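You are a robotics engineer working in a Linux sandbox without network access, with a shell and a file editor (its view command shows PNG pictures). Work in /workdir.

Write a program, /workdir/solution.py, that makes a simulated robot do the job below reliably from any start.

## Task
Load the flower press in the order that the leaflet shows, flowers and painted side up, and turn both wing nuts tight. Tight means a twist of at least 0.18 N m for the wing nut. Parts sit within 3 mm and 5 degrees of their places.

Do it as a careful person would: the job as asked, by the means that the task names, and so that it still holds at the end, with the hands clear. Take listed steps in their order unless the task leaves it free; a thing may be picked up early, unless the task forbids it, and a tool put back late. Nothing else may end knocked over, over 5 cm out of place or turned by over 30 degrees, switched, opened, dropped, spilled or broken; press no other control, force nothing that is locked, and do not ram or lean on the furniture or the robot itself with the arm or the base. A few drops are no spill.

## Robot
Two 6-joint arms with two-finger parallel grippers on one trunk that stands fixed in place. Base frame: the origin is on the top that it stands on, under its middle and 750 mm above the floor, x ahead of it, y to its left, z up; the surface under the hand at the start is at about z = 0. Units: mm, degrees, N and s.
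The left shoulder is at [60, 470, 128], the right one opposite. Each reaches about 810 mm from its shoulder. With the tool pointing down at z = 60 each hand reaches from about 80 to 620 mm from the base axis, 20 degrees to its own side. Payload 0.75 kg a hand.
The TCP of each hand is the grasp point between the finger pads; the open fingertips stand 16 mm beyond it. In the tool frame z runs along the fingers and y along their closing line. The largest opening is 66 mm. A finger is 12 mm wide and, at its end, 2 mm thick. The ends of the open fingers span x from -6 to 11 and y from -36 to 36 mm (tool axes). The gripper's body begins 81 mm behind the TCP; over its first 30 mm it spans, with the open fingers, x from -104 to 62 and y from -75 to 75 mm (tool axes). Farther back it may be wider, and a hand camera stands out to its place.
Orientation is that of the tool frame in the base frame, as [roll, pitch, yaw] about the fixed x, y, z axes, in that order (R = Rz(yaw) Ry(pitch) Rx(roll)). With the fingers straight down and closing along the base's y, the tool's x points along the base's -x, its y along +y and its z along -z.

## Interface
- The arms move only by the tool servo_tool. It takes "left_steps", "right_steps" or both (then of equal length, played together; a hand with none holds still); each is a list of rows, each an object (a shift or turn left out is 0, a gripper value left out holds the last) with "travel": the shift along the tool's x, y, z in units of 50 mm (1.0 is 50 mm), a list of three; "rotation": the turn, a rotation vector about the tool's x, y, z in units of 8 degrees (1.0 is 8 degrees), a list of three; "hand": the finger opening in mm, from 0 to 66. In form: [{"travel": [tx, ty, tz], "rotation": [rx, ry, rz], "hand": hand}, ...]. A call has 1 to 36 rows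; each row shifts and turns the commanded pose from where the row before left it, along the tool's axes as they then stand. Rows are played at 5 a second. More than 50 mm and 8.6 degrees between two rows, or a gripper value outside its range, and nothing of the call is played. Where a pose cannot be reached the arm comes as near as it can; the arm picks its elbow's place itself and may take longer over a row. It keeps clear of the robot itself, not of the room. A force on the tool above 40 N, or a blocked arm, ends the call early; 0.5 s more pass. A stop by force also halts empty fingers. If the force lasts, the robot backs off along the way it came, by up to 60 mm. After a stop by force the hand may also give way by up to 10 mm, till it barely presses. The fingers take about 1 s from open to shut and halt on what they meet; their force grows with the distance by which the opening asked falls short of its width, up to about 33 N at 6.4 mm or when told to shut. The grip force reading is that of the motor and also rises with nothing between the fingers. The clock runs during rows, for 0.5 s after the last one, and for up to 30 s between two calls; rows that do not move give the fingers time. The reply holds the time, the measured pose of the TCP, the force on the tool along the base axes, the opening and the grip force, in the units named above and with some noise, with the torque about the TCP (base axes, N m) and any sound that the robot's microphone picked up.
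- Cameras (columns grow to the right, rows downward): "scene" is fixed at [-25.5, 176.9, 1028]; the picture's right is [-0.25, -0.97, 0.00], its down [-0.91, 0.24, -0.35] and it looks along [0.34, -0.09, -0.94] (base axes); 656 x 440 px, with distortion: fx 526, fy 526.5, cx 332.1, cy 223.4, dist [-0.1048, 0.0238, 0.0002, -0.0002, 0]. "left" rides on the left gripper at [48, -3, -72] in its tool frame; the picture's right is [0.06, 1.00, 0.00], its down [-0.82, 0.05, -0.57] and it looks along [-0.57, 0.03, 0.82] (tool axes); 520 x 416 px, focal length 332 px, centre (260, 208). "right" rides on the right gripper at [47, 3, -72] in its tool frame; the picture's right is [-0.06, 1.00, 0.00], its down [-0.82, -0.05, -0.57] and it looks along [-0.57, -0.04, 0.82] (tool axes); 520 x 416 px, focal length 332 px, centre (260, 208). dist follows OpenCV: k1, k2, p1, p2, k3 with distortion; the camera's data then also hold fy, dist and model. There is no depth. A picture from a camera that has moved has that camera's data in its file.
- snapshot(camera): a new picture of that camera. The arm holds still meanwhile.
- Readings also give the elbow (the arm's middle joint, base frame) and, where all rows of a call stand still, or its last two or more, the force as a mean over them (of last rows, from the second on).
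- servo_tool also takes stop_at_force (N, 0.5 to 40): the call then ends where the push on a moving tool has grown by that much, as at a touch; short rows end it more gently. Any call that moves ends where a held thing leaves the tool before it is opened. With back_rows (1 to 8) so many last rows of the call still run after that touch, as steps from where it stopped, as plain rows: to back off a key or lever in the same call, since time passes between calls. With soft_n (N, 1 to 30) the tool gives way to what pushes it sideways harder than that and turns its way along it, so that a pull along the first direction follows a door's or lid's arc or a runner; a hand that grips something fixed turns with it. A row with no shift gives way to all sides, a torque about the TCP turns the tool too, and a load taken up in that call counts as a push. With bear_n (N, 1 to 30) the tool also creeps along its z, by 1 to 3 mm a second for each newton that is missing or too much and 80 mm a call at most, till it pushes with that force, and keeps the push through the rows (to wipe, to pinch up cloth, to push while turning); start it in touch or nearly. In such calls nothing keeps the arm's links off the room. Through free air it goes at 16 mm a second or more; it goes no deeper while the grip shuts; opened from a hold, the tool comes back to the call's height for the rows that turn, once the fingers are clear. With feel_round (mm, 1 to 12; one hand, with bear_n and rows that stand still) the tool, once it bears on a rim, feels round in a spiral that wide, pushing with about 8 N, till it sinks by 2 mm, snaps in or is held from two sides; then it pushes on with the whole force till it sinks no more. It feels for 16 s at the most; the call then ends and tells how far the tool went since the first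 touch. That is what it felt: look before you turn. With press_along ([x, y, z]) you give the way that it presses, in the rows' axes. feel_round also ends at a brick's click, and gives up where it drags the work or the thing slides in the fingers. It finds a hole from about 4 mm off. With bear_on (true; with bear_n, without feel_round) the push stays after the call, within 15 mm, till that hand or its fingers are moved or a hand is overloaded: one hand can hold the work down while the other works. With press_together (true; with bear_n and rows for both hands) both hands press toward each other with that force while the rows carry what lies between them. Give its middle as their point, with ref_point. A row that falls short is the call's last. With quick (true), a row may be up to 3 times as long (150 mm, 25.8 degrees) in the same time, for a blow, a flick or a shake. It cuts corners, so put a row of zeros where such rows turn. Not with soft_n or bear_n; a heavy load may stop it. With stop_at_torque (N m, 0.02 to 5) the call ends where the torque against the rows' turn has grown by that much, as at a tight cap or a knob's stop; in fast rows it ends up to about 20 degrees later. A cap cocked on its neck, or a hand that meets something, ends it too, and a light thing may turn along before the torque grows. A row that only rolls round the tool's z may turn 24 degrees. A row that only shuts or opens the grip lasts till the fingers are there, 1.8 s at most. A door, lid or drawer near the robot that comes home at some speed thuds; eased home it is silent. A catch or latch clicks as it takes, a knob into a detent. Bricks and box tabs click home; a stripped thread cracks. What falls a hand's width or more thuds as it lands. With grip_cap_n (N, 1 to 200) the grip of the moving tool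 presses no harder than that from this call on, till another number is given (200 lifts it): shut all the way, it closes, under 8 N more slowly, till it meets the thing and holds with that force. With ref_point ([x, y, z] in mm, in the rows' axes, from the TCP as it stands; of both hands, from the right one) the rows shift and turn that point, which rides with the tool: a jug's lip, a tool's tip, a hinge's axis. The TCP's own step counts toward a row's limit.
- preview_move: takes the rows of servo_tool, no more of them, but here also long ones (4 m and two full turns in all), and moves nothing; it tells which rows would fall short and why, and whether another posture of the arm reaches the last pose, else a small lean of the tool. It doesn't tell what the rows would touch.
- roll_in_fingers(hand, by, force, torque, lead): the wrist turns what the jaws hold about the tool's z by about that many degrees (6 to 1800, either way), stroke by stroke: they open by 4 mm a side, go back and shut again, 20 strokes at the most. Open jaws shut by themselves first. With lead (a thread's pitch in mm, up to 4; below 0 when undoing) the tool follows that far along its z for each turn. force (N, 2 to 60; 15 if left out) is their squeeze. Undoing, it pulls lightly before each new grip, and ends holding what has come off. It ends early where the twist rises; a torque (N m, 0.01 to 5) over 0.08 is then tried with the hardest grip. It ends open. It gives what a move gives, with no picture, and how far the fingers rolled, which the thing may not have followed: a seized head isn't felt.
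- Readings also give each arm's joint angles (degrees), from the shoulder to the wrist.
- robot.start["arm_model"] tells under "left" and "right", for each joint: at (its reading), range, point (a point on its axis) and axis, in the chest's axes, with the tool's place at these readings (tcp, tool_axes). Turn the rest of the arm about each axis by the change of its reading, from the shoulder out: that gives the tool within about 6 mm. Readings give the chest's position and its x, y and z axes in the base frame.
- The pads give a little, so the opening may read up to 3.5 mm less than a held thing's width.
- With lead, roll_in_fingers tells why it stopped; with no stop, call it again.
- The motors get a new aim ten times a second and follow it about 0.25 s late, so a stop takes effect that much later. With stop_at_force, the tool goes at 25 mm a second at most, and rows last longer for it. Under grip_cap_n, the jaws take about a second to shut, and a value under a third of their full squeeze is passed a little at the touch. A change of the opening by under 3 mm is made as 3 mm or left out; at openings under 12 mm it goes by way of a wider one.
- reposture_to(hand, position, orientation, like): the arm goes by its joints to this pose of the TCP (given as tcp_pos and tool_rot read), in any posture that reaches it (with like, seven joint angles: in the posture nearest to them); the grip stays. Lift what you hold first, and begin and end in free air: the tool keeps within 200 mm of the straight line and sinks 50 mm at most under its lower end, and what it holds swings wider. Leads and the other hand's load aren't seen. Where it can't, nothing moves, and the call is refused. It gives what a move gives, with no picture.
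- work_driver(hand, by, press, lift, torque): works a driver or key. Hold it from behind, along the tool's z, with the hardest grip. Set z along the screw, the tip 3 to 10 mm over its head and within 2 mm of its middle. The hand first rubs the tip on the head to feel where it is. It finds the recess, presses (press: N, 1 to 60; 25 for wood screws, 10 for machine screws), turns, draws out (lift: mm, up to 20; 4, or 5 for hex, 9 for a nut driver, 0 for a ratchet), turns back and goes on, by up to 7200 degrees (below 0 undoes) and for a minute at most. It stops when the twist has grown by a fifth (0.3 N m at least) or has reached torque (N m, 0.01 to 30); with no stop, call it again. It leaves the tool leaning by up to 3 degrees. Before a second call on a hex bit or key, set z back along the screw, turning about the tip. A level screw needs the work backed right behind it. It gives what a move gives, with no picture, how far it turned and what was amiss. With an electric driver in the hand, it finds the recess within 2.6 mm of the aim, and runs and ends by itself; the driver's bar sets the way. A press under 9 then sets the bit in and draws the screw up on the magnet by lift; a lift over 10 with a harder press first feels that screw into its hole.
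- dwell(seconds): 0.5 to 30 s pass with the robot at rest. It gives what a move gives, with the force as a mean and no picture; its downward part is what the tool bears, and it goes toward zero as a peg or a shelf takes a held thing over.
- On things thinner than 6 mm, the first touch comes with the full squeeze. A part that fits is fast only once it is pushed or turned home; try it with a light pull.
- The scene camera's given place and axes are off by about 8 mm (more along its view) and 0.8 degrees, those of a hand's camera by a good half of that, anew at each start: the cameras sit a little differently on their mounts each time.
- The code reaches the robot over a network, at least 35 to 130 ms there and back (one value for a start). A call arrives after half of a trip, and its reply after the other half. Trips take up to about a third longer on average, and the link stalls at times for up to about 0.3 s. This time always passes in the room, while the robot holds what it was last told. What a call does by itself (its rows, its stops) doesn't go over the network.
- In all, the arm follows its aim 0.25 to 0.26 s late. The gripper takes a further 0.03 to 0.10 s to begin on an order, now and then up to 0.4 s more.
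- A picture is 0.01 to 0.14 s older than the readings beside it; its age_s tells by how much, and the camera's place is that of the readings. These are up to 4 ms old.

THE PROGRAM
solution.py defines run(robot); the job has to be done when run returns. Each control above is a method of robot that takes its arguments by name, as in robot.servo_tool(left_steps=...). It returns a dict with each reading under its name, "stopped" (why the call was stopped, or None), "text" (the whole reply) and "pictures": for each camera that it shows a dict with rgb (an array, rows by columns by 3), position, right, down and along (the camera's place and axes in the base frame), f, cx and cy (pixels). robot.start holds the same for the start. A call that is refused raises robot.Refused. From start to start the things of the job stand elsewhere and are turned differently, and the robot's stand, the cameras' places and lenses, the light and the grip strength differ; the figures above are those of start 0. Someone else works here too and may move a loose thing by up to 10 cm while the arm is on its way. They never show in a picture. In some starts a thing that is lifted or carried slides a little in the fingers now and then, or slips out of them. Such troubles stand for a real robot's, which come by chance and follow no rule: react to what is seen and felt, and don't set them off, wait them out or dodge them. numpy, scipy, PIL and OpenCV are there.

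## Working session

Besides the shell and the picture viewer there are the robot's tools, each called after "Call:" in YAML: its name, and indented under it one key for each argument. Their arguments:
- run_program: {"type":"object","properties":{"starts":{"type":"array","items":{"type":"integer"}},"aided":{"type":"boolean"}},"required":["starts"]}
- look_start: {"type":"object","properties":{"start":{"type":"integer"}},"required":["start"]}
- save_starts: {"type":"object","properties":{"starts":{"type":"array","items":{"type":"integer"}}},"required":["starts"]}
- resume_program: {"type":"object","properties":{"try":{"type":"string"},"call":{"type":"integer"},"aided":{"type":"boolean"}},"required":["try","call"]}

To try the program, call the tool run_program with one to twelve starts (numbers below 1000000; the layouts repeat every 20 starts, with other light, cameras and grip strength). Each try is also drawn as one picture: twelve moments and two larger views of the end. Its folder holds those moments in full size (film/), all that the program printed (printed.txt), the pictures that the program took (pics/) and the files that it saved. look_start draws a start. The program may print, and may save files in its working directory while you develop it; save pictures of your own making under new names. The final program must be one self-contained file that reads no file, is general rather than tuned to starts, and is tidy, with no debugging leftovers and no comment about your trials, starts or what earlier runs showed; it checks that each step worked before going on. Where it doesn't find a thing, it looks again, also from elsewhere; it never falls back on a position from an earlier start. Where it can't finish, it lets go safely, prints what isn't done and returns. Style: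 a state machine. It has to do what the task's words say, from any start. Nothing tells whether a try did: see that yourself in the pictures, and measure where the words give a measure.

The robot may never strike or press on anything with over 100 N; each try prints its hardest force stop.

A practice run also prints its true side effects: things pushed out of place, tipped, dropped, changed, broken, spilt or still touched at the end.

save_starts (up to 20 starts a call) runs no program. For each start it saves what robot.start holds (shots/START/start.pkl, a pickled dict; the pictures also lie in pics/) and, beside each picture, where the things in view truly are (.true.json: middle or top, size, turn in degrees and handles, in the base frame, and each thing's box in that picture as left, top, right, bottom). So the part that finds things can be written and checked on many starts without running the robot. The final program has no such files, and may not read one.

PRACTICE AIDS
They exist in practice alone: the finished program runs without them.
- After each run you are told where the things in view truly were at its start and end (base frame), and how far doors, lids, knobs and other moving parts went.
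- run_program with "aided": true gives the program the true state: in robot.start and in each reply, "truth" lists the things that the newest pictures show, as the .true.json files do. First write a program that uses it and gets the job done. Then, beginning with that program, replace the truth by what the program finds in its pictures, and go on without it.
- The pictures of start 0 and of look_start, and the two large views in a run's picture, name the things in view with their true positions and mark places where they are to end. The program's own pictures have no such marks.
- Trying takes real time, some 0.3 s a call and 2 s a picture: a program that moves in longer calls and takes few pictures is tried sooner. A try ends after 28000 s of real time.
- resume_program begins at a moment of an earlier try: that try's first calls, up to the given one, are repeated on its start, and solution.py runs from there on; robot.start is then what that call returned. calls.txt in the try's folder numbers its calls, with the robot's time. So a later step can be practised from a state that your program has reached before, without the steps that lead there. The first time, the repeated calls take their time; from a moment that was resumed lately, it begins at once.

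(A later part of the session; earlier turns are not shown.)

```bash
cd /workdir; cat src/c_arm.py src/d_hand.py
```

```text
# ---------------------------------------------------------------- arms

class Link:
    """The robot, and its latest readings."""

    def __init__(self, robot):
        self.robot, self.reply, self.leaflet = robot, robot.start, None

    def servo(self, **arguments):
        self.reply = self.robot.servo_tool(**arguments)
        return self.reply["stopped"]

    def clear(self, points, margin):
        """Whether all these points keep this far from the leaflet."""
        if self.leaflet is None:
            return True
        x, y, z = np.atleast_2d(apply(inv(self.leaflet), points)).T
        behind = x > z * np.tan(np.radians(LEAFLET_LEAN)) - margin
        return not (behind & (abs(y) < LEAFLET_WIDTH / 2 + margin) & (z < LEAFLET_HEIGHT + margin)).any()

    def picture(self, side):
        return self.robot.snapshot(camera=side)["pictures"][side]


class Arm:
    """One arm with its camera. It takes true poses and keeps track of the pose last commanded."""

    # The errors: six joint offsets, the sag of shoulder and elbow, the camera's shift and turn on its mount.
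    ERROR_SPREAD = np.array([0.7, 1.0, 1.0, 3.0, 3.0, 3.0, 0.5, 0.5, 4.0, 4.0, 8.0, 0.4, 0.4, 0.4])

    def __init__(self, link, side):
        start = link.robot.start
        self.link, self.side, self.sign = link, side, 1 if side == "left" else -1
        self.chain, self.other = Chain(start, side), None
        self.aim, self.q = self.chain.tool.copy(), self.chain.home.copy()
        self.nominal_mount = inv(self.chain.tool) @ camera_pose(start["pictures"][side])
        self.errors, self.doubt = np.zeros(14), 15.0
        self.white = np.ones(3, np.float32)
        self.finger_fit, self.sightings = None, []

    # Where the arm is

    @property
    def mount(self):
        return self.nominal_mount @ twist(self.errors[8:])

    def levers(self, q):
        """How much farther out than usual the wrist stands from the shoulder and from the elbow."""
        points = self.chain.forward(q)[2]
        return np.linalg.norm(points[4, :2] - points[[1, 2], :2], axis=1) / 330 - 1

    def joint_errors(self, q):
        return self.errors[:6] + np.r_[0, self.errors[6:8] * self.levers(q), 0, 0, 0]

    def true_pose(self, q):
        return self.chain.pose(q + self.joint_errors(q))

    def solve(self, pose, near=None):
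        """The joint readings at which the tool truly has this pose; None if out of reach."""
        q = self.chain.inverse(pose, near)
        return None if q is None else q - self.joint_errors(q - self.errors[:6])

    def reaches(self, pose, margin=3.0):
        return self.link.clear(apply(pose, HAND_POINTS), 12) and self.chain.margin(self.solve(pose)) > margin

    @property
    def pose(self):
        return self.true_pose(self.q)

    @property
    def opening(self):
        return self.link.reply[self.side + "_gripper_width"]

    @property
    def upthrust(self):
        return self.link.reply[self.side + "_wrist_force"][2]

    def outward(self, position):
        """The heading from the shoulder to a place: the wrist's roll is at its middle there."""
        way = np.asarray(position)[:2] - self.chain.shoulder[:2]
        return np.degrees(np.arctan2(way[1], way[0]))

    @property
    def command(self):
        """The joint readings that the last command would lead to if the joints had no friction."""
        command = self.chain.inverse(self.aim, self.q)
        return self.q if command is None else command

    @property
    def friction(self):
        return FRICTION + SHOULDER * 0.62 * max(-0.2, self.levers(self.q)[0])

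    def trim(self, lead, share=1.0):
        """Takes the sag out of the record of the command, knowing how far it must now be leading the joints."""
        command = self.command
        self.aim = self.chain.pose(command + share * (self.q + lead - command))

    # Moving

    def rows(self, poses, step, swing):
        rows = []
        for pose in poses:
            way, about = pose[:3, 3] - self.aim[:3, 3], rotvec(inv(self.aim) @ pose)
            count = int(max(1, np.ceil(np.linalg.norm(way) / step), np.ceil(np.linalg.norm(about) / swing)))
            for _ in range(count):
                travel = self.aim[:3, :3].T @ way / count
                rows.append({"travel": (travel / 50).tolist(), "rotation": (about / count / 8).tolist()})
                self.aim = self.aim @ frame(rot(about / count), travel)
        return rows

    def play(self, rows, **options):
        """Plays rows; returns why they were stopped, or None."""
        stopped = None
        while rows and not stopped:
            stopped = self.link.servo(**{self.side + "_steps": rows[:36]}, **options)
            rows = rows[36:]
        for arm in (self, self.other):
            read = read_pose(self.link.reply, arm.side)
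            arm.q = arm.chain.inverse(read, np.array(self.link.reply[arm.side + "_joint angles"])[Chain.MOVING])
            if stopped:
                arm.aim = read
        return stopped

    def follow(self, joints, step=48.0, swing=8.4, rest=0, hand=None, **options):
        """Commands these joint readings in turn."""
        rows = self.rows([self.chain.pose(q) for q in joints], step, swing) + [{} for _ in range(rest)]
        if hand is not None:
            rows[0]["hand"] = hand
        return self.play(rows, **options)

    def line(self, start, pose, step):
        """Joint readings along a straight line from the readings start to a true pose."""
        goal = self.solve(pose)
        if self.chain.margin(goal) < 0:
            raise Trouble(f"the {self.side} hand cannot reach {np.round(pose[:3, 3])}")
        a, b = self.chain.pose(start), self.chain.pose(goal)
        count = int(max(1, np.ceil(np.linalg.norm(b[:3, 3] - a[:3, 3]) / step), np.ceil(np.abs(goal - start).max() / 9),
                        np.ceil(np.linalg.norm(rotvec(inv(a) @ b)) / 7.5)))
        path = []
        for t in np.arange(1, count + 1) / count:
            between = start + t * (goal - start)
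            q = self.chain.inverse(frame(self.chain.pose(between)[:3, :3], a[:3, 3] + t * (b - a)[:3, 3]), between)
            path.append(between if self.chain.margin(q) < 0 else q)
        return path

    def path(self, poses, step):
        path = [self.q]
        for pose in poses:
            path += self.line(path[-1], pose, step)
        return path[1:]

    def move(self, *poses, step=35.0, **options):
        return self.follow(self.path(poses, step), **options)

    def raised(self, pose, height):
        """A pose lifted to this height, and drawn toward the shoulder as far as the reach requires."""
        pose = shift(z=height - pose[2, 3]) @ pose
        inward = unit((self.chain.shoulder - pose[:3, 3]) * [1, 1, 0])
        return next((shift(*inward * way) @ pose for way in range(0, 120, 8)
                     if self.reaches(shift(*inward * way) @ pose)), pose)

    def travel(self, pose, height=TRAVEL_Z, step=35.0, **options):
        """Goes through free air to a pose, by way of a height that clears the bolts and round the leaflet."""
        ways = [self.raised(end, height) for end in (self.pose, pose) if end[2, 3] < height - 15]
        if not all(self.link.clear(apply(self.true_pose(q), HAND_POINTS), 10) for q in self.path(ways + [pose], 35)):
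            start, end = (self.raised(end, max(height, end[2, 3])) for end in (self.pose, pose))
            ways = [start, *(shift(min(0, 410 - way[0, 3])) @ way for way in (start, end)), end]
        path, lead = self.path(ways + [pose], step), self.command - self.q
        changes = np.diff([self.command, *path], axis=0)
        if self.follow(path, **options):
            raise Trouble(f"the {self.side} arm was stopped on its way")
        for change in changes:
            lead = np.clip(lead + change, -self.friction, self.friction)
        self.trim(lead, 0.75)

    def hover(self, pose, within, lever=0.0, rounds=4):
        """Brings the arm to rest at a pose in free air with a dying quiver, which takes the friction out.

        It goes on till the miss, in the tool's axes, is small against within (x, y, z); a degree of yaw counts
        as lever millimetres.
        """
        path, goal = self.line(self.q, pose, 20.0), self.solve(pose)
        shaking = [goal + size * QUIVER for size in np.linspace(3.2, 1.0, 12) * (-1) ** np.arange(12)] + [goal]
        for count in range(rounds):
            if self.follow(shaking if count else path + shaking, rest=1):
                raise Trouble(f"the {self.side} arm was stopped while lining up")
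            self.trim(0, 1 / (count + 1.35))
            miss = untwist(inv(pose) @ self.pose)
            if np.linalg.norm(miss[:3] / within) + lever * abs(miss[5]) / within[1] < 1:
                break

    def down(self, q):
        """The turn of the shoulder alone that lowers the tool by a millimetre; the other joints stay put in it."""
        return -SHOULDER / self.chain.jacobian(q)[1][2, 1]

    def sink(self, way, quiver=0.0, rows=3):
        """Lowers the tool by the shoulder; a quiver of the other joints lets a held part find its way sideways."""
        start = self.command
        change = SHOULDER * (self.q + np.sign(way) * self.friction - start) + way * self.down(self.q)
        self.follow([start + t * change + quiver * (t > 0.2) * (-1) ** i * QUIVER * (1 - SHOULDER)
                     for i, t in enumerate(np.arange(1, rows + 1) / rows)] + [start + change])

    def ease(self):
        """Takes the drive off the shoulder, so that the tool neither creeps on nor presses."""
        self.follow([np.where(SHOULDER, self.q, self.command)])

    def approach(self, height):
        """Sinks through free air to about this height, and learns from that how hard the shoulder goes."""
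        top = self.pose[2, 3]
        for _ in range(3):
            self.sink(max(3.0, self.pose[2, 3] - height))
            if self.upthrust > 9:
                break
            self.trim(np.where(SHOULDER, self.friction, self.command - self.q))
            if self.pose[2, 3] < min(top - 1.5, height + 3):
                break

    def over(self, pose, height):
        """The pose from which the tool sinks by this height into the given one."""
        goal = self.solve(pose)
        if goal is None:
            raise Trouble(f"the {self.side} hand cannot reach {np.round(pose[:3, 3])}")
        return self.true_pose(goal - height * self.down(goal))

    def touch_down(self, pose, rise, within):
        """Lines up this far above a pose and lowers the tool into it, or onto what is in the way."""
        self.hover(self.over(pose, rise), within)
        self.approach(pose[2, 3] + 4)
        for more in (0.0, 2.0, 4.0):
            left = (self.pose - pose)[2, 3]
            if left > 0.7 and self.upthrust < 13:
                self.sink(min(left + more, 7), rows=1)
        self.ease()

    def roll(self, angle, step=22.5):
        """Rows that turn the tool about its own axis; a positive angle does a nut up."""
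        count = max(1, int(np.ceil(abs(angle) / step)))
        self.aim = self.aim @ turn(Z, angle)
        return [{"rotation": [0, 0, angle / count / 8]} for _ in range(count)]

    def grip(self, opening, force=200):
        self.play([{"hand": float(opening)}, {}, {}], grip_cap_n=force)
        return self.opening

    # Seeing

    def look(self):
        return View(self, self.link.picture(self.side), self.opening)

    def gaze(self, spot, yaw, distance, pitch=25.0, lead=0.2):
        """The tool pose from which the camera sees a spot, lead (radians) above the picture's middle."""
        pose = pointing_down((0, 0, 0), yaw, pitch)
        return shift(*(np.asarray(spot) - apply(pose @ self.mount, unit(Z - lead * Y) * distance))) @ pose

    def measure_fingers(self, view):
        """Finds the camera's place on its mount, and its white, from open fingers over the bare table."""
        grey = cv2.GaussianBlur(view.raw.max(2).astype(np.float32), (0, 0), 1.0)
        light = np.percentile(grey, 75)
        view.free = np.ones_like(view.free)
        view.lab = np.dstack([np.minimum(grey / light, 0.7) * 60, 0 * grey, 0 * grey]).astype(np.float32)
        outline, best = finger_outline(view.opening), (-np.inf, None)
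        grid = np.arange(-13, 13.1, 0.7)
        offsets = np.array([(x, y, 0) for x in grid for y in grid])
        for depth in range(-26, 27, 2):
            pose = shift(z=depth) @ inv(self.nominal_mount)
            points, _, across = view.trace(outline, pose)
            tried = view.project(apply(pose, points) + offsets[:, None])
            rise = view.sample(view.lab, tried + 3 * across) - view.sample(view.lab, tried - 3 * across)
            score = rise[..., 0].sum(1)
            best = max(best, (score.max(), shift(*offsets[score.argmax()]) @ pose), key=lambda entry: entry[0])
        fit = view.fit(outline, best[1], [9, 9, 9, 0.4, 0.4, 0.4])
        if not fit.good(0.7):
            return False
        self.finger_fit = fit
        self.errors[8:] = untwist(inv(self.nominal_mount) @ inv(fit.pose))
        pixels = view.raw[view.free_of_fingers() & (grey > 0.75 * light)].astype(np.float32) + 1
        ratios = pixels / pixels[:, 1:2]
        plain = (abs(np.log(ratios[:, 0])) < 0.13) & (abs(np.log(ratios[:, 2])) < 0.14)
        unclipped = plain & (pixels.max(1) < 254)
        self.white = np.median(ratios[unclipped if unclipped.sum() > 3000 else plain], 0)
        return True

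    def note(self, view, name, z, fit):
        """Keeps a sighting of a thing that lies level at height z, for calibrate()."""
        slack = np.linalg.inv(fit.firmness + 1e-4 * np.eye(6)) + np.diag([0.15] * 3 + [0.05] * 3) ** 2
        self.sightings.append((view.q, name, z, fit.seen, np.linalg.cholesky(np.linalg.inv(slack)).T))

    def calibrate(self):
        """Fits the arm's errors to all sightings; returns the things' poses and the typical misfit."""
        places = {}
        for q, name, z, seen, _ in self.sightings:
            pose = self.true_pose(q) @ self.mount @ seen
            places.setdefault(name, flat(*pose[:2, 3], z, heading(pose)))
        names = list(places)
        finger_weight = np.linalg.cholesky(np.linalg.inv(
            np.linalg.inv(self.finger_fit.firmness + 1e-4 * np.eye(6)) + np.diag([0.4] * 3 + [0.3] * 3) ** 2)).T

        def placed(x):
            return {name: places[name] @ flat(*x[14 + 3 * i:16 + 3 * i], 0, x[16 + 3 * i]) for i, name in enumerate(names)}

        def misfits(x):
            self.errors, poses, cameras, out = x[:14], placed(x), {}, []
            mount = self.mount
            for q, name, _, seen, weight in self.sightings:
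                if id(q) not in cameras:
                    cameras[id(q)] = self.true_pose(q) @ mount
                error = untwist(inv(cameras[id(q)] @ seen) @ poses[name])
                if abs(error[5]) > 90 or np.abs(error[3:]).max() > 90:
                    error = untwist(inv(cameras[id(q)] @ seen) @ poses[name] @ turn(Z, 180))
                out.append(weight @ error)
            return np.array(out)

        def residuals(x):
            body = (misfits(x) * trust[:, None]).ravel()
            fingers = finger_weight @ untwist(inv(self.finger_fit.pose) @ inv(self.mount))
            return np.r_[body, fingers, (x[:14] - usual) / self.ERROR_SPREAD, x[14:] / 100]

        usual = np.r_[self.errors[0], np.zeros(13)]
        x, trust = np.r_[self.errors, np.zeros(3 * len(names))], np.ones(len(self.sightings))
        for _ in range(5):
            x, _ = gauss_newton(residuals, x, 1)
            sizes = np.linalg.norm(misfits(x), axis=1)
            trust = 1 / np.sqrt(1 + (sizes / max(4.0, 1.5 * np.median(sizes))) ** 2)
        return placed(x), np.median(sizes)



# ---------------------------------------------------------------- what a hand knows

class Hand(Arm):
    """An arm, what it holds, and the poses of the plates as its own camera has found them."""

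    def __init__(self, link, side, kinds):
        super().__init__(link, side)
        self.kinds, self.things, self.glints, self.vain_sweeps = kinds, {}, [], 0
        self.hearsay, self.taken_from, self.width = np.eye(4), None, 0.0

    def stand_by(self):
        """Goes to the pose beside the work place from which this hand watches while the other one works."""
        pose = pointing_down((WORK_X, self.sign * 205, 200), -self.sign * 90)
        if np.abs(untwist(inv(pose) @ self.pose)).max() > 15:
            self.travel(pose, hand=OPEN, rest=2)

    def take(self, name, width, force=200):
        """Closes the fingers on a thing of this width."""
        if not -5.5 < self.grip(0, force) - width < 3.5:
            raise Trouble(f"the {name} was missed")
        self.taken_from, self.width = self.pose, width

    @property
    def holds(self):
        """Whether the thing last taken is still between the fingers."""
        return self.taken_from is not None and self.opening > max(self.width - 7, 7)

    def let_go(self, opening):
        self.taken_from = None
        self.grip(opening)

    def back_out(self, height=TRAVEL_Z):
        """Draws the hand back along its fingers up to this height."""
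        pose = self.pose
        for way in np.arange(min(120.0, (pose[2, 3] - height) / min(pose[2, 2], -0.5)), 8, -12):
            if self.chain.margin(self.solve(pose @ shift(z=-way))) > 0:
                self.move(pose @ shift(z=-way), step=20)
                return

    def empty(self):
        """Puts what the hand holds back where it came from, and lifts the hand clear."""
        place, self.taken_from = self.taken_from if self.holds else None, None
        if place is not None:
            self.back_out()
            self.travel(shift(z=25) @ place)
            self.touch_down(place, 15, (2, 2, 5))
            self.glints.insert(0, place[:3, 3] * [1, 1, 0] + 8 * Z)
        self.grip(min(OPEN, self.opening + 16) if self.opening > 1.5 else 0)
        self.back_out()

    def find_fingers(self):
        for x, y in ((150, 170), (110, 200), (130, 140), (180, 120)):
            self.travel(pointing_down((x, self.sign * y, 130), 0, 20), hand=OPEN, rest=2)
            if self.measure_fingers(self.look()):
                return
        raise Trouble(f"the {self.side} camera does not see its fingers")

    def view_from(self, spot, yaw, distance, pitch=20.0, lean=0.0):
        """Looks at a spot, more aslant than asked if the reach requires it; None if even that fails."""
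        spot = np.asarray(spot, float)
        for less in range(0, 41, 5):
            pose = self.gaze(spot, yaw, distance, pitch - less)
            pose = shift(*spot) @ turn(rot(Z * yaw) @ X, lean) @ shift(*-spot) @ pose
            if self.reaches(pose, 8):
                self.travel(pose, hand=OPEN, rest=2)
                return self.look()
        return None

    def sweep(self, spots, distance=300.0, pitch=15.0):
        """Views of these spots, which are given for the left side, and then of the rest of this hand's side."""
        rest = ((330, 130), (170, 200), (470, 250), (470, 420), (230, 450), (350, 560), (420, 0), (200, 0))
        for x, y in (*spots, *rest):
            spot = (x, self.sign * y, 12)
            view = self.view_from(spot, self.outward(spot) + (0, 50, -50)[self.vain_sweeps % 3], distance, pitch)
            if view:
                yield view
        self.vain_sweeps += 1

    def take_stock(self, view, search):
        """Notes the plates on the tray in a view, and calibrates the arm on them."""
        if search:
            found = [(kind, fit) for kind in self.kinds for fit in view.plates(kind) if fit.pose[0, 3] < 520]
        else:
            found = [(kind, view.locate(plate_outline(kind), pose, 8, 4)) for (kind, _), pose in self.things.items()
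                     if view.share(view.free, pose, PLATE_LENGTH, PLATE_WIDTH)[1] > 0.6]
        for kind, fit in found:
            if fit.good(0.7, 50):
                name = next((name for name, pose in self.things.items() if name[0] == kind
                             and apart(pose, fit.pose) < 35), (kind, len(self.sightings)))
                self.note(view, name, RAIL_TOP + THICKNESS[kind], fit)
        if self.sightings:
            self.things = self.calibrate()[0]
            self.doubt = max(1.0, 15 / len({id(sighting[0]) for sighting in self.sightings}) ** 1.5)

    def survey(self):
        """Finds the plates on this hand's tray, and measures the arm's errors on them."""
        self.errors, self.doubt, self.sightings, self.things = np.zeros(14), 15.0, [], {}
        self.find_fingers()
        tray = np.array([340.0, self.sign * 275, 15])
        views = [(0, 340, 25, 0), (-60, 290, 20, 8), (60, 290, 20, -8), (120, 250, 5, 8), (0, 250, 0, 0), (-120, 250, 5, -8)]
        for count, (swing, distance, pitch, lean) in enumerate(views):
            view = self.view_from(tray, self.outward(tray) + swing, distance, pitch, lean)
            if view:
                self.take_stock(view, search=count < 3 or not self.things)
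        if not self.things:
            raise Trouble(f"the {self.side} hand finds no plates")

    def swivelled(self, angle):
        """The move that a turn of the whole arm about its first joint gives to all it has seen."""
        foot = self.chain.points[0]
        return shift(*foot) @ turn(self.chain.axes[0], angle) @ shift(*-foot)
```

```bash
cd /workdir; cat src/e_job.py src/f_plates.py
```

```text
# ---------------------------------------------------------------- the work

def trailing(base, end, targets, steps=12):
    """The ways (x, y, heading) that the base takes when one bolt is dragged straight to each of the targets."""
    lever = end * HOLE_X
    bolt = apply(base, X * lever)[:2]
    step, yaw, path = (targets - bolt) / steps, np.full(len(targets), np.radians(heading(base))), []
    for count in range(1, steps + 1):
        yaw = yaw + (np.cos(yaw) * step[:, 1] - np.sin(yaw) * step[:, 0]) * lever / (BASE_GYRATION ** 2 + lever ** 2)
        path.append(np.c_[bolt + count * step - lever * np.c_[np.cos(yaw), np.sin(yaw)], np.degrees(yaw)])


class Bench:
    """Both hands, the press, and the skills that the states are made of."""

    def __init__(self, robot):
        self.link = Link(robot)
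        self.left = Hand(self.link, "left", ["card"])
        self.right = Hand(self.link, "right", ["lavender", "fern", "daisy", "board"])
        self.hands = [self.left, self.right]
        self.left.other, self.right.other = self.right, self.left
        self.base = self.home = self.lane = None
        self.stack, self.covered = 0.0, [0.0, 0.0]
        self.turned = {1: 0.0, -1: 0.0}

    def use(self, hand):
        """Clears the middle of the table for this hand."""
        hand.other.stand_by()
        return hand

    # The base

    def base_in(self, view, search=True):
        """Finds the base in a view and keeps its pose; returns the fit, or None."""
        outline, fit = base_outline(self.stack, self.covered), None
        if view and self.base is not None:
            fit = view.locate(outline, self.base, 10, 6)
        if view and not (fit and fit.good(0.66)):
            fit = view.base(self.stack, self.covered) if search else None
        if fit:
            self.base = levelled(fit.pose, BASE_TOP, 0.0 if self.base is None else heading(self.base))
        return fit

    def find_base(self, hand):
        self.use(hand)
        spots = [(315, 0, 0), (315, -70, 30), (315, 70, -30), (230, 0, -50), (400, 0, 0)]
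        for x, y, swing in ([] if self.base is None else [(*self.base[:2, 3], 0)]) + spots:
            if self.base_in(hand.view_from((x, y, 15), hand.outward((x, y)) + swing, 310)):
                return self.base
        raise Trouble("the base is not to be seen")

    def align_arms(self, seen):
        """Turns each arm's picture of the table about its first joint till both agree on the base."""
        def residuals(angles):
            a, b = (hand.swivelled(angle) @ pose for hand, angle, pose in zip(self.hands, angles, seen))
            return np.r_[(a - b)[:2, 3], wrap(heading(a) - heading(b), 180) / 0.3, angles / 2]

        for hand, angle, pose in zip(self.hands, gauss_newton(residuals, np.zeros(2), 2)[0], seen):
            hand.errors[0] += angle
            hand.things = {name: hand.swivelled(angle) @ place for name, place in hand.things.items()}
            self.base = levelled(hand.swivelled(angle) @ pose, BASE_TOP, heading(self.base))

    def plan_drag(self):
        """The hand, the bolt and the base's way that bring it nearest to the work place, clear of the trays."""
        grid, plans = np.arange(-120, 121, 4.0), []
        for hand, end in itertools.product(self.hands, (1, -1)):
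            bolt, shoulder = apply(self.base, X * end * HOLE_X)[:2], hand.chain.shoulder[:2]
            if np.linalg.norm(bolt - shoulder) < 565:
                targets = bolt + np.array([(x, y) for x in grid for y in grid])
                path = trailing(self.base, end, targets[np.linalg.norm(targets - shoulder, axis=1) < 560])
                x, y, yaw = path.transpose(2, 0, 1)
                half = BASE_LENGTH / 2 * abs(np.sin(np.radians(yaw))) + BASE_WIDTH / 2 * abs(np.cos(np.radians(yaw)))
                over = np.maximum(y + half - self.lane[0], self.lane[1] - y + half).clip(0) + (WORK_X - 40 - x).clip(0)
                cost = ((x[-1] - WORK_X) ** 2 + y[-1] ** 2 + (1.7 * wrap(yaw[-1], 180)) ** 2
                        + (20 * (over - over[0].min()).clip(0).max(0)) ** 2 + 0.01 * np.linalg.norm(bolt - shoulder))
                plans.append((cost.min(), hand, end, path[:, cost.argmin()]))
        if not plans:
            raise Trouble("the base is out of reach")
        return min(plans, key=lambda plan: plan[0])[1:]

    def base_near(self, pose, distance, angle):
        return apart(self.base, pose) < distance and abs(wrap(heading(self.base) - heading(pose), 180)) < angle

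    def bolt(self, end, height=0.0):
        """The pose of the far (1) or the near (-1) bolt at this height over the base's top."""
        return levelled(self.base, BASE_TOP + height, 0) @ shift(end * HOLE_X)

    def drag_base(self):
        """Drags the base by a bolt toward the work place."""
        hand, end, path = self.plan_drag()
        self.use(hand)
        bolt = apply(self.base, [end * HOLE_X, 0, self.stack + TIP_Z + 6])
        grasp = pointing_down(bolt, hand.outward(bolt)) @ shift(-TIP_X)
        hand.travel(grasp, step=25, hand=40.0)
        if hand.grip(0) > 2:
            self.home = self.base if self.home is None else self.home
            hand.move(*(flat(x, y, BASE_TOP, yaw) @ inv(self.base) @ grasp for x, y, yaw in path), step=12)
            self.base = flat(*path[-1, :2], BASE_TOP, path[-1, 2])
        hand.grip(40)
        hand.travel(shift(z=TRAVEL_Z - hand.pose[2, 3]) @ hand.pose, hand=OPEN)
        self.find_base(hand)

    def slide_press(self, goal):
        """Takes the loaded press by its board, turns it and slides it to a pose."""
        hand = min(self.hands, key=lambda hand: max(apart(end, shift(*hand.chain.shoulder)) for end in (goal, self.base)))
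        self.find_base(hand)
        self.home = self.base if self.home is None else self.home
        swing, middle = wrap(heading(goal) - heading(self.base)), self.base[:3, 3]
        yaw = heading(levelled(self.base, 0, hand.outward(middle) - swing / 2))
        grasp = pointing_down(middle + Z * (self.stack - THICKNESS["board"] + 1 + TIP_Z), yaw) @ shift(-TIP_X)
        hand.travel(shift(z=50) @ grasp, hand=OPEN)
        hand.touch_down(grasp, 20, (4, 2, 5))
        if abs(hand.grip(0) - PLATE_WIDTH + 1.5) > 3.5:
            raise Trouble("the press was missed")
        held = inv(self.base) @ shift(z=3) @ grasp
        hand.move(self.base @ turn(Z, swing) @ held, goal @ held, step=12, rest=2)
        self.base = levelled(hand.pose @ inv(held), BASE_TOP, heading(goal))
        hand.grip(OPEN)
        hand.back_out()
        self.find_base(hand)

    def study_base(self):
        """Calibrates both arms on the base, and learns how to turn the watcher's sight of it into the worker's."""
        near, aside = {}, {}
        for hand in self.hands:
            self.use(hand)
            name, middle, yaw = ("base", len(hand.sightings)), self.base[:3, 3], wrap(heading(self.base), 180)
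            views = [hand.view_from(middle, yaw - hand.sign * swing, 240, 15) for swing in (180, 90)]
            for back in (100, 60):
                hand.travel(pointing_down((middle[0] - back, middle[1], TRAVEL_Z), yaw), rest=3)
                views.append(hand.look())
            hand.stand_by()
            views.append(hand.look())
            hand.doubt = 3.0
            fits = [self.base_in(view, search=False) for view in views]
            if not all(fits[2:]):
                raise Trouble("the base is not where it was")
            for view, fit in zip(views, fits):
                if fit:
                    hand.note(view, name, BASE_TOP, fit)
            hand.calibrate()
            hand.doubt = 1.0
            near[hand], aside[hand] = views[2:4], views[4]
        self.align_arms([self.sight(near[hand]) for hand in self.hands])
        for hand in self.hands:
            hand.hearsay = self.sight(near[hand]) @ inv(self.sight([aside[hand.other]]))

    def sight(self, views):
        """The base's pose as a mean over views that show it."""
        poses = [self.base for view in views if self.base_in(view, search=False)]
        if not poses:
            raise Trouble("the base is not where it was")
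        return flat(*np.mean([pose[:3, 3] for pose in poses], 0), heading(poses[0]) + np.mean(
            [wrap(heading(pose) - heading(poses[0])) for pose in poses]))

    def watch(self, hand):
        """The base's pose for a working hand, as the other hand sees it; its x axis points away from the robot."""
        return levelled(hand.hearsay @ self.sight([hand.other.look()]), BASE_TOP, 0)

    # Onto the bolts

    def place(self, kind, end):
        """The pose that a part is to have on top of what the press holds so far."""
        return self.bolt(end, self.stack + self.covered[end < 0] * abs(end) + THICKNESS[kind])

    def in_fingers(self, hand, kind, held, spread):
        """The pose in the tool's frame of a part that was last seen held in this pose."""
        if not hand.holds:
            raise Trouble(f"the {kind} has slipped out")
        fit = hand.look().held(kind, held, spread)
        self.hook("grasp", hand, round(fit.share, 2), fit.count, fit.pose[:3, 3], hand.opening)
        if not fit.good(0.5, 20):
            raise Trouble(f"the {kind} sits askew in the fingers")
        return fit.pose

    def thread(self, hand, kind, held, end=0):
        """Brings a held part down over the bolt at one end (1 or -1), or a plate over both (0)."""
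        height = BOLT_TOP + THICKNESS[kind]
        holes = [0 * X] if end else [X * HOLE_X, -X * HOLE_X]
        spread = (0.7, 0.7, 4, 0.7, 3, 0.1) if end else (3, 0.7, 4, 0.5, 3, 0.7)
        hand.travel(self.bolt(end, height + 22 - BASE_TOP) @ inv(frame(UPSIDE_DOWN, held[:3, 3])), height=110, rest=2)
        for x, y in ((0, 0), (0, 0), (-1.2, 0), (1.2, 0), (0, 1), (0, -1), (-2.2, 0), (2.2, 0)):
            held = self.in_fingers(hand, kind, held, spread)
            about = rotvec(frame(UPSIDE_DOWN) @ held)
            level = frame(UPSIDE_DOWN @ rot(about * [0, 0.7 * (abs(about[1]) > 6), 1]), held[:3, 3])
            on_tips = self.watch(hand) @ shift(end * HOLE_X + 0.3 + x, y, height - BASE_TOP) @ inv(level)
            hand.hover(hand.over(on_tips, 11), (1.0, 1.0, 5), 0 if end else 1.2, rounds=6)
            self.hook("hover", hand, on_tips, held)
            hand.approach(on_tips[2, 3] + 4)
            self.hook("near", hand, (on_tips - hand.pose)[2, 3])
            for push in (5, 6, 7) if kind == "washer" else (5, 7, 9):
                left = (hand.pose - on_tips)[2, 3]
                if left > (-5 if end else -8) and hand.holds:
                    hand.sink(max(0, left) + push, quiver=1.3, rows=8)
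                    self.hook("sunk", hand, (on_tips - hand.pose)[2, 3], hand.link.reply[hand.side + "_wrist_force"])
            if not hand.holds:
                raise Trouble(f"the {kind} has slipped out")
            spread = (2, 0.7, 4, 0.7, 12, 0.1) if end else (3, 0.7, 4, 3, 3, 0.7)
            fit = hand.look().held(kind, held, spread)
            sunk = height - apply(hand.pose @ fit.pose, holes)[:, 2]
            self.hook("end", hand, on_tips, sunk, fit)
            if fit.good(0.55, 20) and 3.5 < sunk.min() < (11 if kind == "nut" else 30):
                return on_tips
            hand.sink(min(0, (hand.pose - on_tips)[2, 3]) - 16)
        raise Trouble(f"the {kind} does not go onto the bolts")

    def release(self, hand, on_tips, level, opening):
        """Lowers the fingertips along the bolts to this height, lets go and rises."""
        low = shift(z=level + TIP_Z - on_tips[2, 3]) @ on_tips
        hand.move(low, step=8)
        hand.let_go(opening)
        hand.move(shift(z=TRAVEL_Z - low[2, 3]) @ low, rest=2)

    def push_home(self, hand, kind, end):
        """Presses a part that hangs on the bolts down, with the fingertips astride the bolt or in the plate's middle."""
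        top = self.place(kind, end)
        pose = pointing_down(top[:3, 3] + Z * (1 + TIP_Z), heading(top)) @ shift(-TIP_X)
        above = shift(z=BOLT_TOP + 14 + TIP_Z - pose[2, 3]) @ pose
        hand.travel(above, hand=13.0)
        hand.hover(above, (1.5, 1.2, 4))
        hand.move(pose, step=5)
        hand.sink(5)
        hand.back_out()

    def in_place(self, hand, kind, end):
        """Whether a plate or a ring is seen to lie in its place."""
        for distance, swing in ((0, 0), (220, 0), (240, -60)):
            pose = self.place(kind, end)
            if not distance:
                view = hand.look()
            elif end:
                view = hand.view_from(pose[:3, 3], swing * hand.sign, distance - 90, 25)
            else:
                view = hand.view_from(pose[:3, 3], (swing - 30) * hand.sign, distance)
            self.base_in(view, search=False)
            if view and (view.shows_ring if end else view.shows_plate)(kind, self.place(kind, end)):
                return True
        return False

    # Plates

    def loose_plates(self, hand, kind):
        """Rough poses of loose plates of this kind: first those seen before, then what a new search finds."""
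        for name in sorted((name for name in hand.things if name[0] == kind), key=lambda name: hand.things[name][0, 3]):
            yield hand.things.pop(name)
        for view in hand.sweep([(340, 290)], 330):
            yield from (fit.pose for fit in view.plates(kind, leaning=True)
                        if (apart(fit.pose, self.base) > 12 or tilt(fit.pose) > 8) and self.link.clear(fit.pose[:3, 3], 0))

    def plate_grasp(self, kind, plate):
        """Where a plate lies, the tool pose that takes it by its long edges, and whether that is on the tray's rails."""
        if tilt(plate) < 2 and abs(plate[2, 3] - THICKNESS[kind] - RAIL_TOP) < 3:
            plate = levelled(plate, RAIL_TOP + THICKNESS[kind], heading(plate))
            return plate, plate @ frame(UPSIDE_DOWN, (TIP_X, 0, TRAY_FLOOR + TIP_Z - plate[2, 3])), True
        return plate, above_floor(plate @ frame(UPSIDE_DOWN, (TIP_X, 0, TIP_Z - THICKNESS[kind] - 3)), 58, -1.0), False

    def pick_plate(self, hand, kind):
        """Takes a plate by its long edges; returns its pose in the tool's frame, or None if the hand finds none."""
        for rough in self.loose_plates(hand, kind):
            rough = rough @ turn(Z, 180 * (abs(wrap(heading(rough) - hand.outward(rough[:3, 3]) + hand.sign * 70)) > 90))
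            view = hand.view_from(rough[:3, 3], heading(rough), 200)
            if view is None:
                continue
            fit = view.locate(plate_outline(kind), rough, 8, 6)
            if not fit.good(0.85):
                fit = max(fit, view.leaning_plate(kind, rough), key=lambda fit: fit.count)
            self.hook("plate", hand, fit, rough, view, kind)
            plate, grasp, on_rails = self.plate_grasp(kind, fit.pose)
            if not fit.good(0.7) or view.plate_kind(fit.pose) != kind or not hand.reaches(shift(z=30) @ grasp):
                continue
            if kind != "card" and view.clutter(fit.pose, 100, 24) < 0.5:
                raise Trouble(f"the {kind} lies face down")
            hand.travel(shift(z=30) @ grasp, height=0 if on_rails else TRAVEL_Z, step=25, rest=1)
            fit = hand.look().locate(plate_outline(kind), plate)
            self.hook("close", hand, fit, plate)
            if not fit.good(0.55) or apart(fit.pose, plate) > 6:
                continue
            if on_rails:
                hand.hover(shift(z=1) @ grasp, (3, 2, 2), 1.0, rounds=3)
            else:
                hand.touch_down(grasp, 12, (3, 2, 5))
            held = inv(hand.pose) @ plate
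            hand.take(kind, PLATE_WIDTH, 20)
            hand.move(hand.raised(grasp, TRAVEL_Z))
            return frame(UPSIDE_DOWN, held[:3, 3] * [1, 0, 1])
        return None

    # Spacers and washers

    def find_ring(self, hand, kind):
        """The pose of a loose spacer or washer, measured from two sides, and a view of it from above."""
        for view in hand.sweep([(320, 410), (450, 400), (320, 280)], 270, 20):
            for rough in sorted(view.rings(kind, 15), key=lambda fit: -fit.share):
                spot = rough.pose[:3, 3]
                if not rough.good(0.55, 25) or min(apart(rough.pose, self.bolt(end)) for end in (1, -1)) < 40:
                    continue
                views = [hand.view_from(spot, hand.outward(spot), 170, pitch) for pitch in (-5, 20)]
                near = [fit.pose for fit in views[1].rings(kind, 15) if apart(fit.pose, rough.pose) < 12] if all(views) else []
                if near:
                    fit = triangulate(views, ring_outline(kind), shift(*near[0][:3, 3]), (5, 5, 5, 1, 1, 0.1), (9, 6, 4, 3, 3))
                    self.hook("ring", hand, fit, views, kind)
                    if fit.good(0.75, 70):
                        return shift(*fit.pose[:3, 3]), views[1]
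        return None, None

    def pick_ring(self, hand, kind):
        """Takes a spacer or a washer; returns its pose in the tool's frame, or None if the hand finds none."""
        ring, view = self.find_ring(hand, kind)
        if ring is None:
            return None
        radius, outward = RING_RADIUS[kind], hand.outward(ring[:3, 3])
        swing = min(range(-90, 91, 15),
                    key=lambda swing: abs(swing) / 250 + view.crowding(ring @ flat(0, 0, -5, outward + swing), 2 * radius))
        floor = max(ring[2, 3] - (13 if kind == "spacer" else 11), -1.0)
        grasp = pointing_down((*ring[:2, 3], floor + TIP_Z), outward + swing) @ shift(-TIP_X)
        hand.travel(shift(z=30) @ grasp, height=70, step=25, hand=2 * radius + 16)
        hand.touch_down(grasp, 21, (1.5, 2, 5))
        held = inv(hand.pose) @ ring
        hand.take(kind, 2 * radius)
        self.hook("gripped", hand, swing, held, hand.opening)
        hand.move(shift(z=25) @ grasp, step=10)
        return frame(UPSIDE_DOWN, held[:3, 3] * [1, 0, 1])
```

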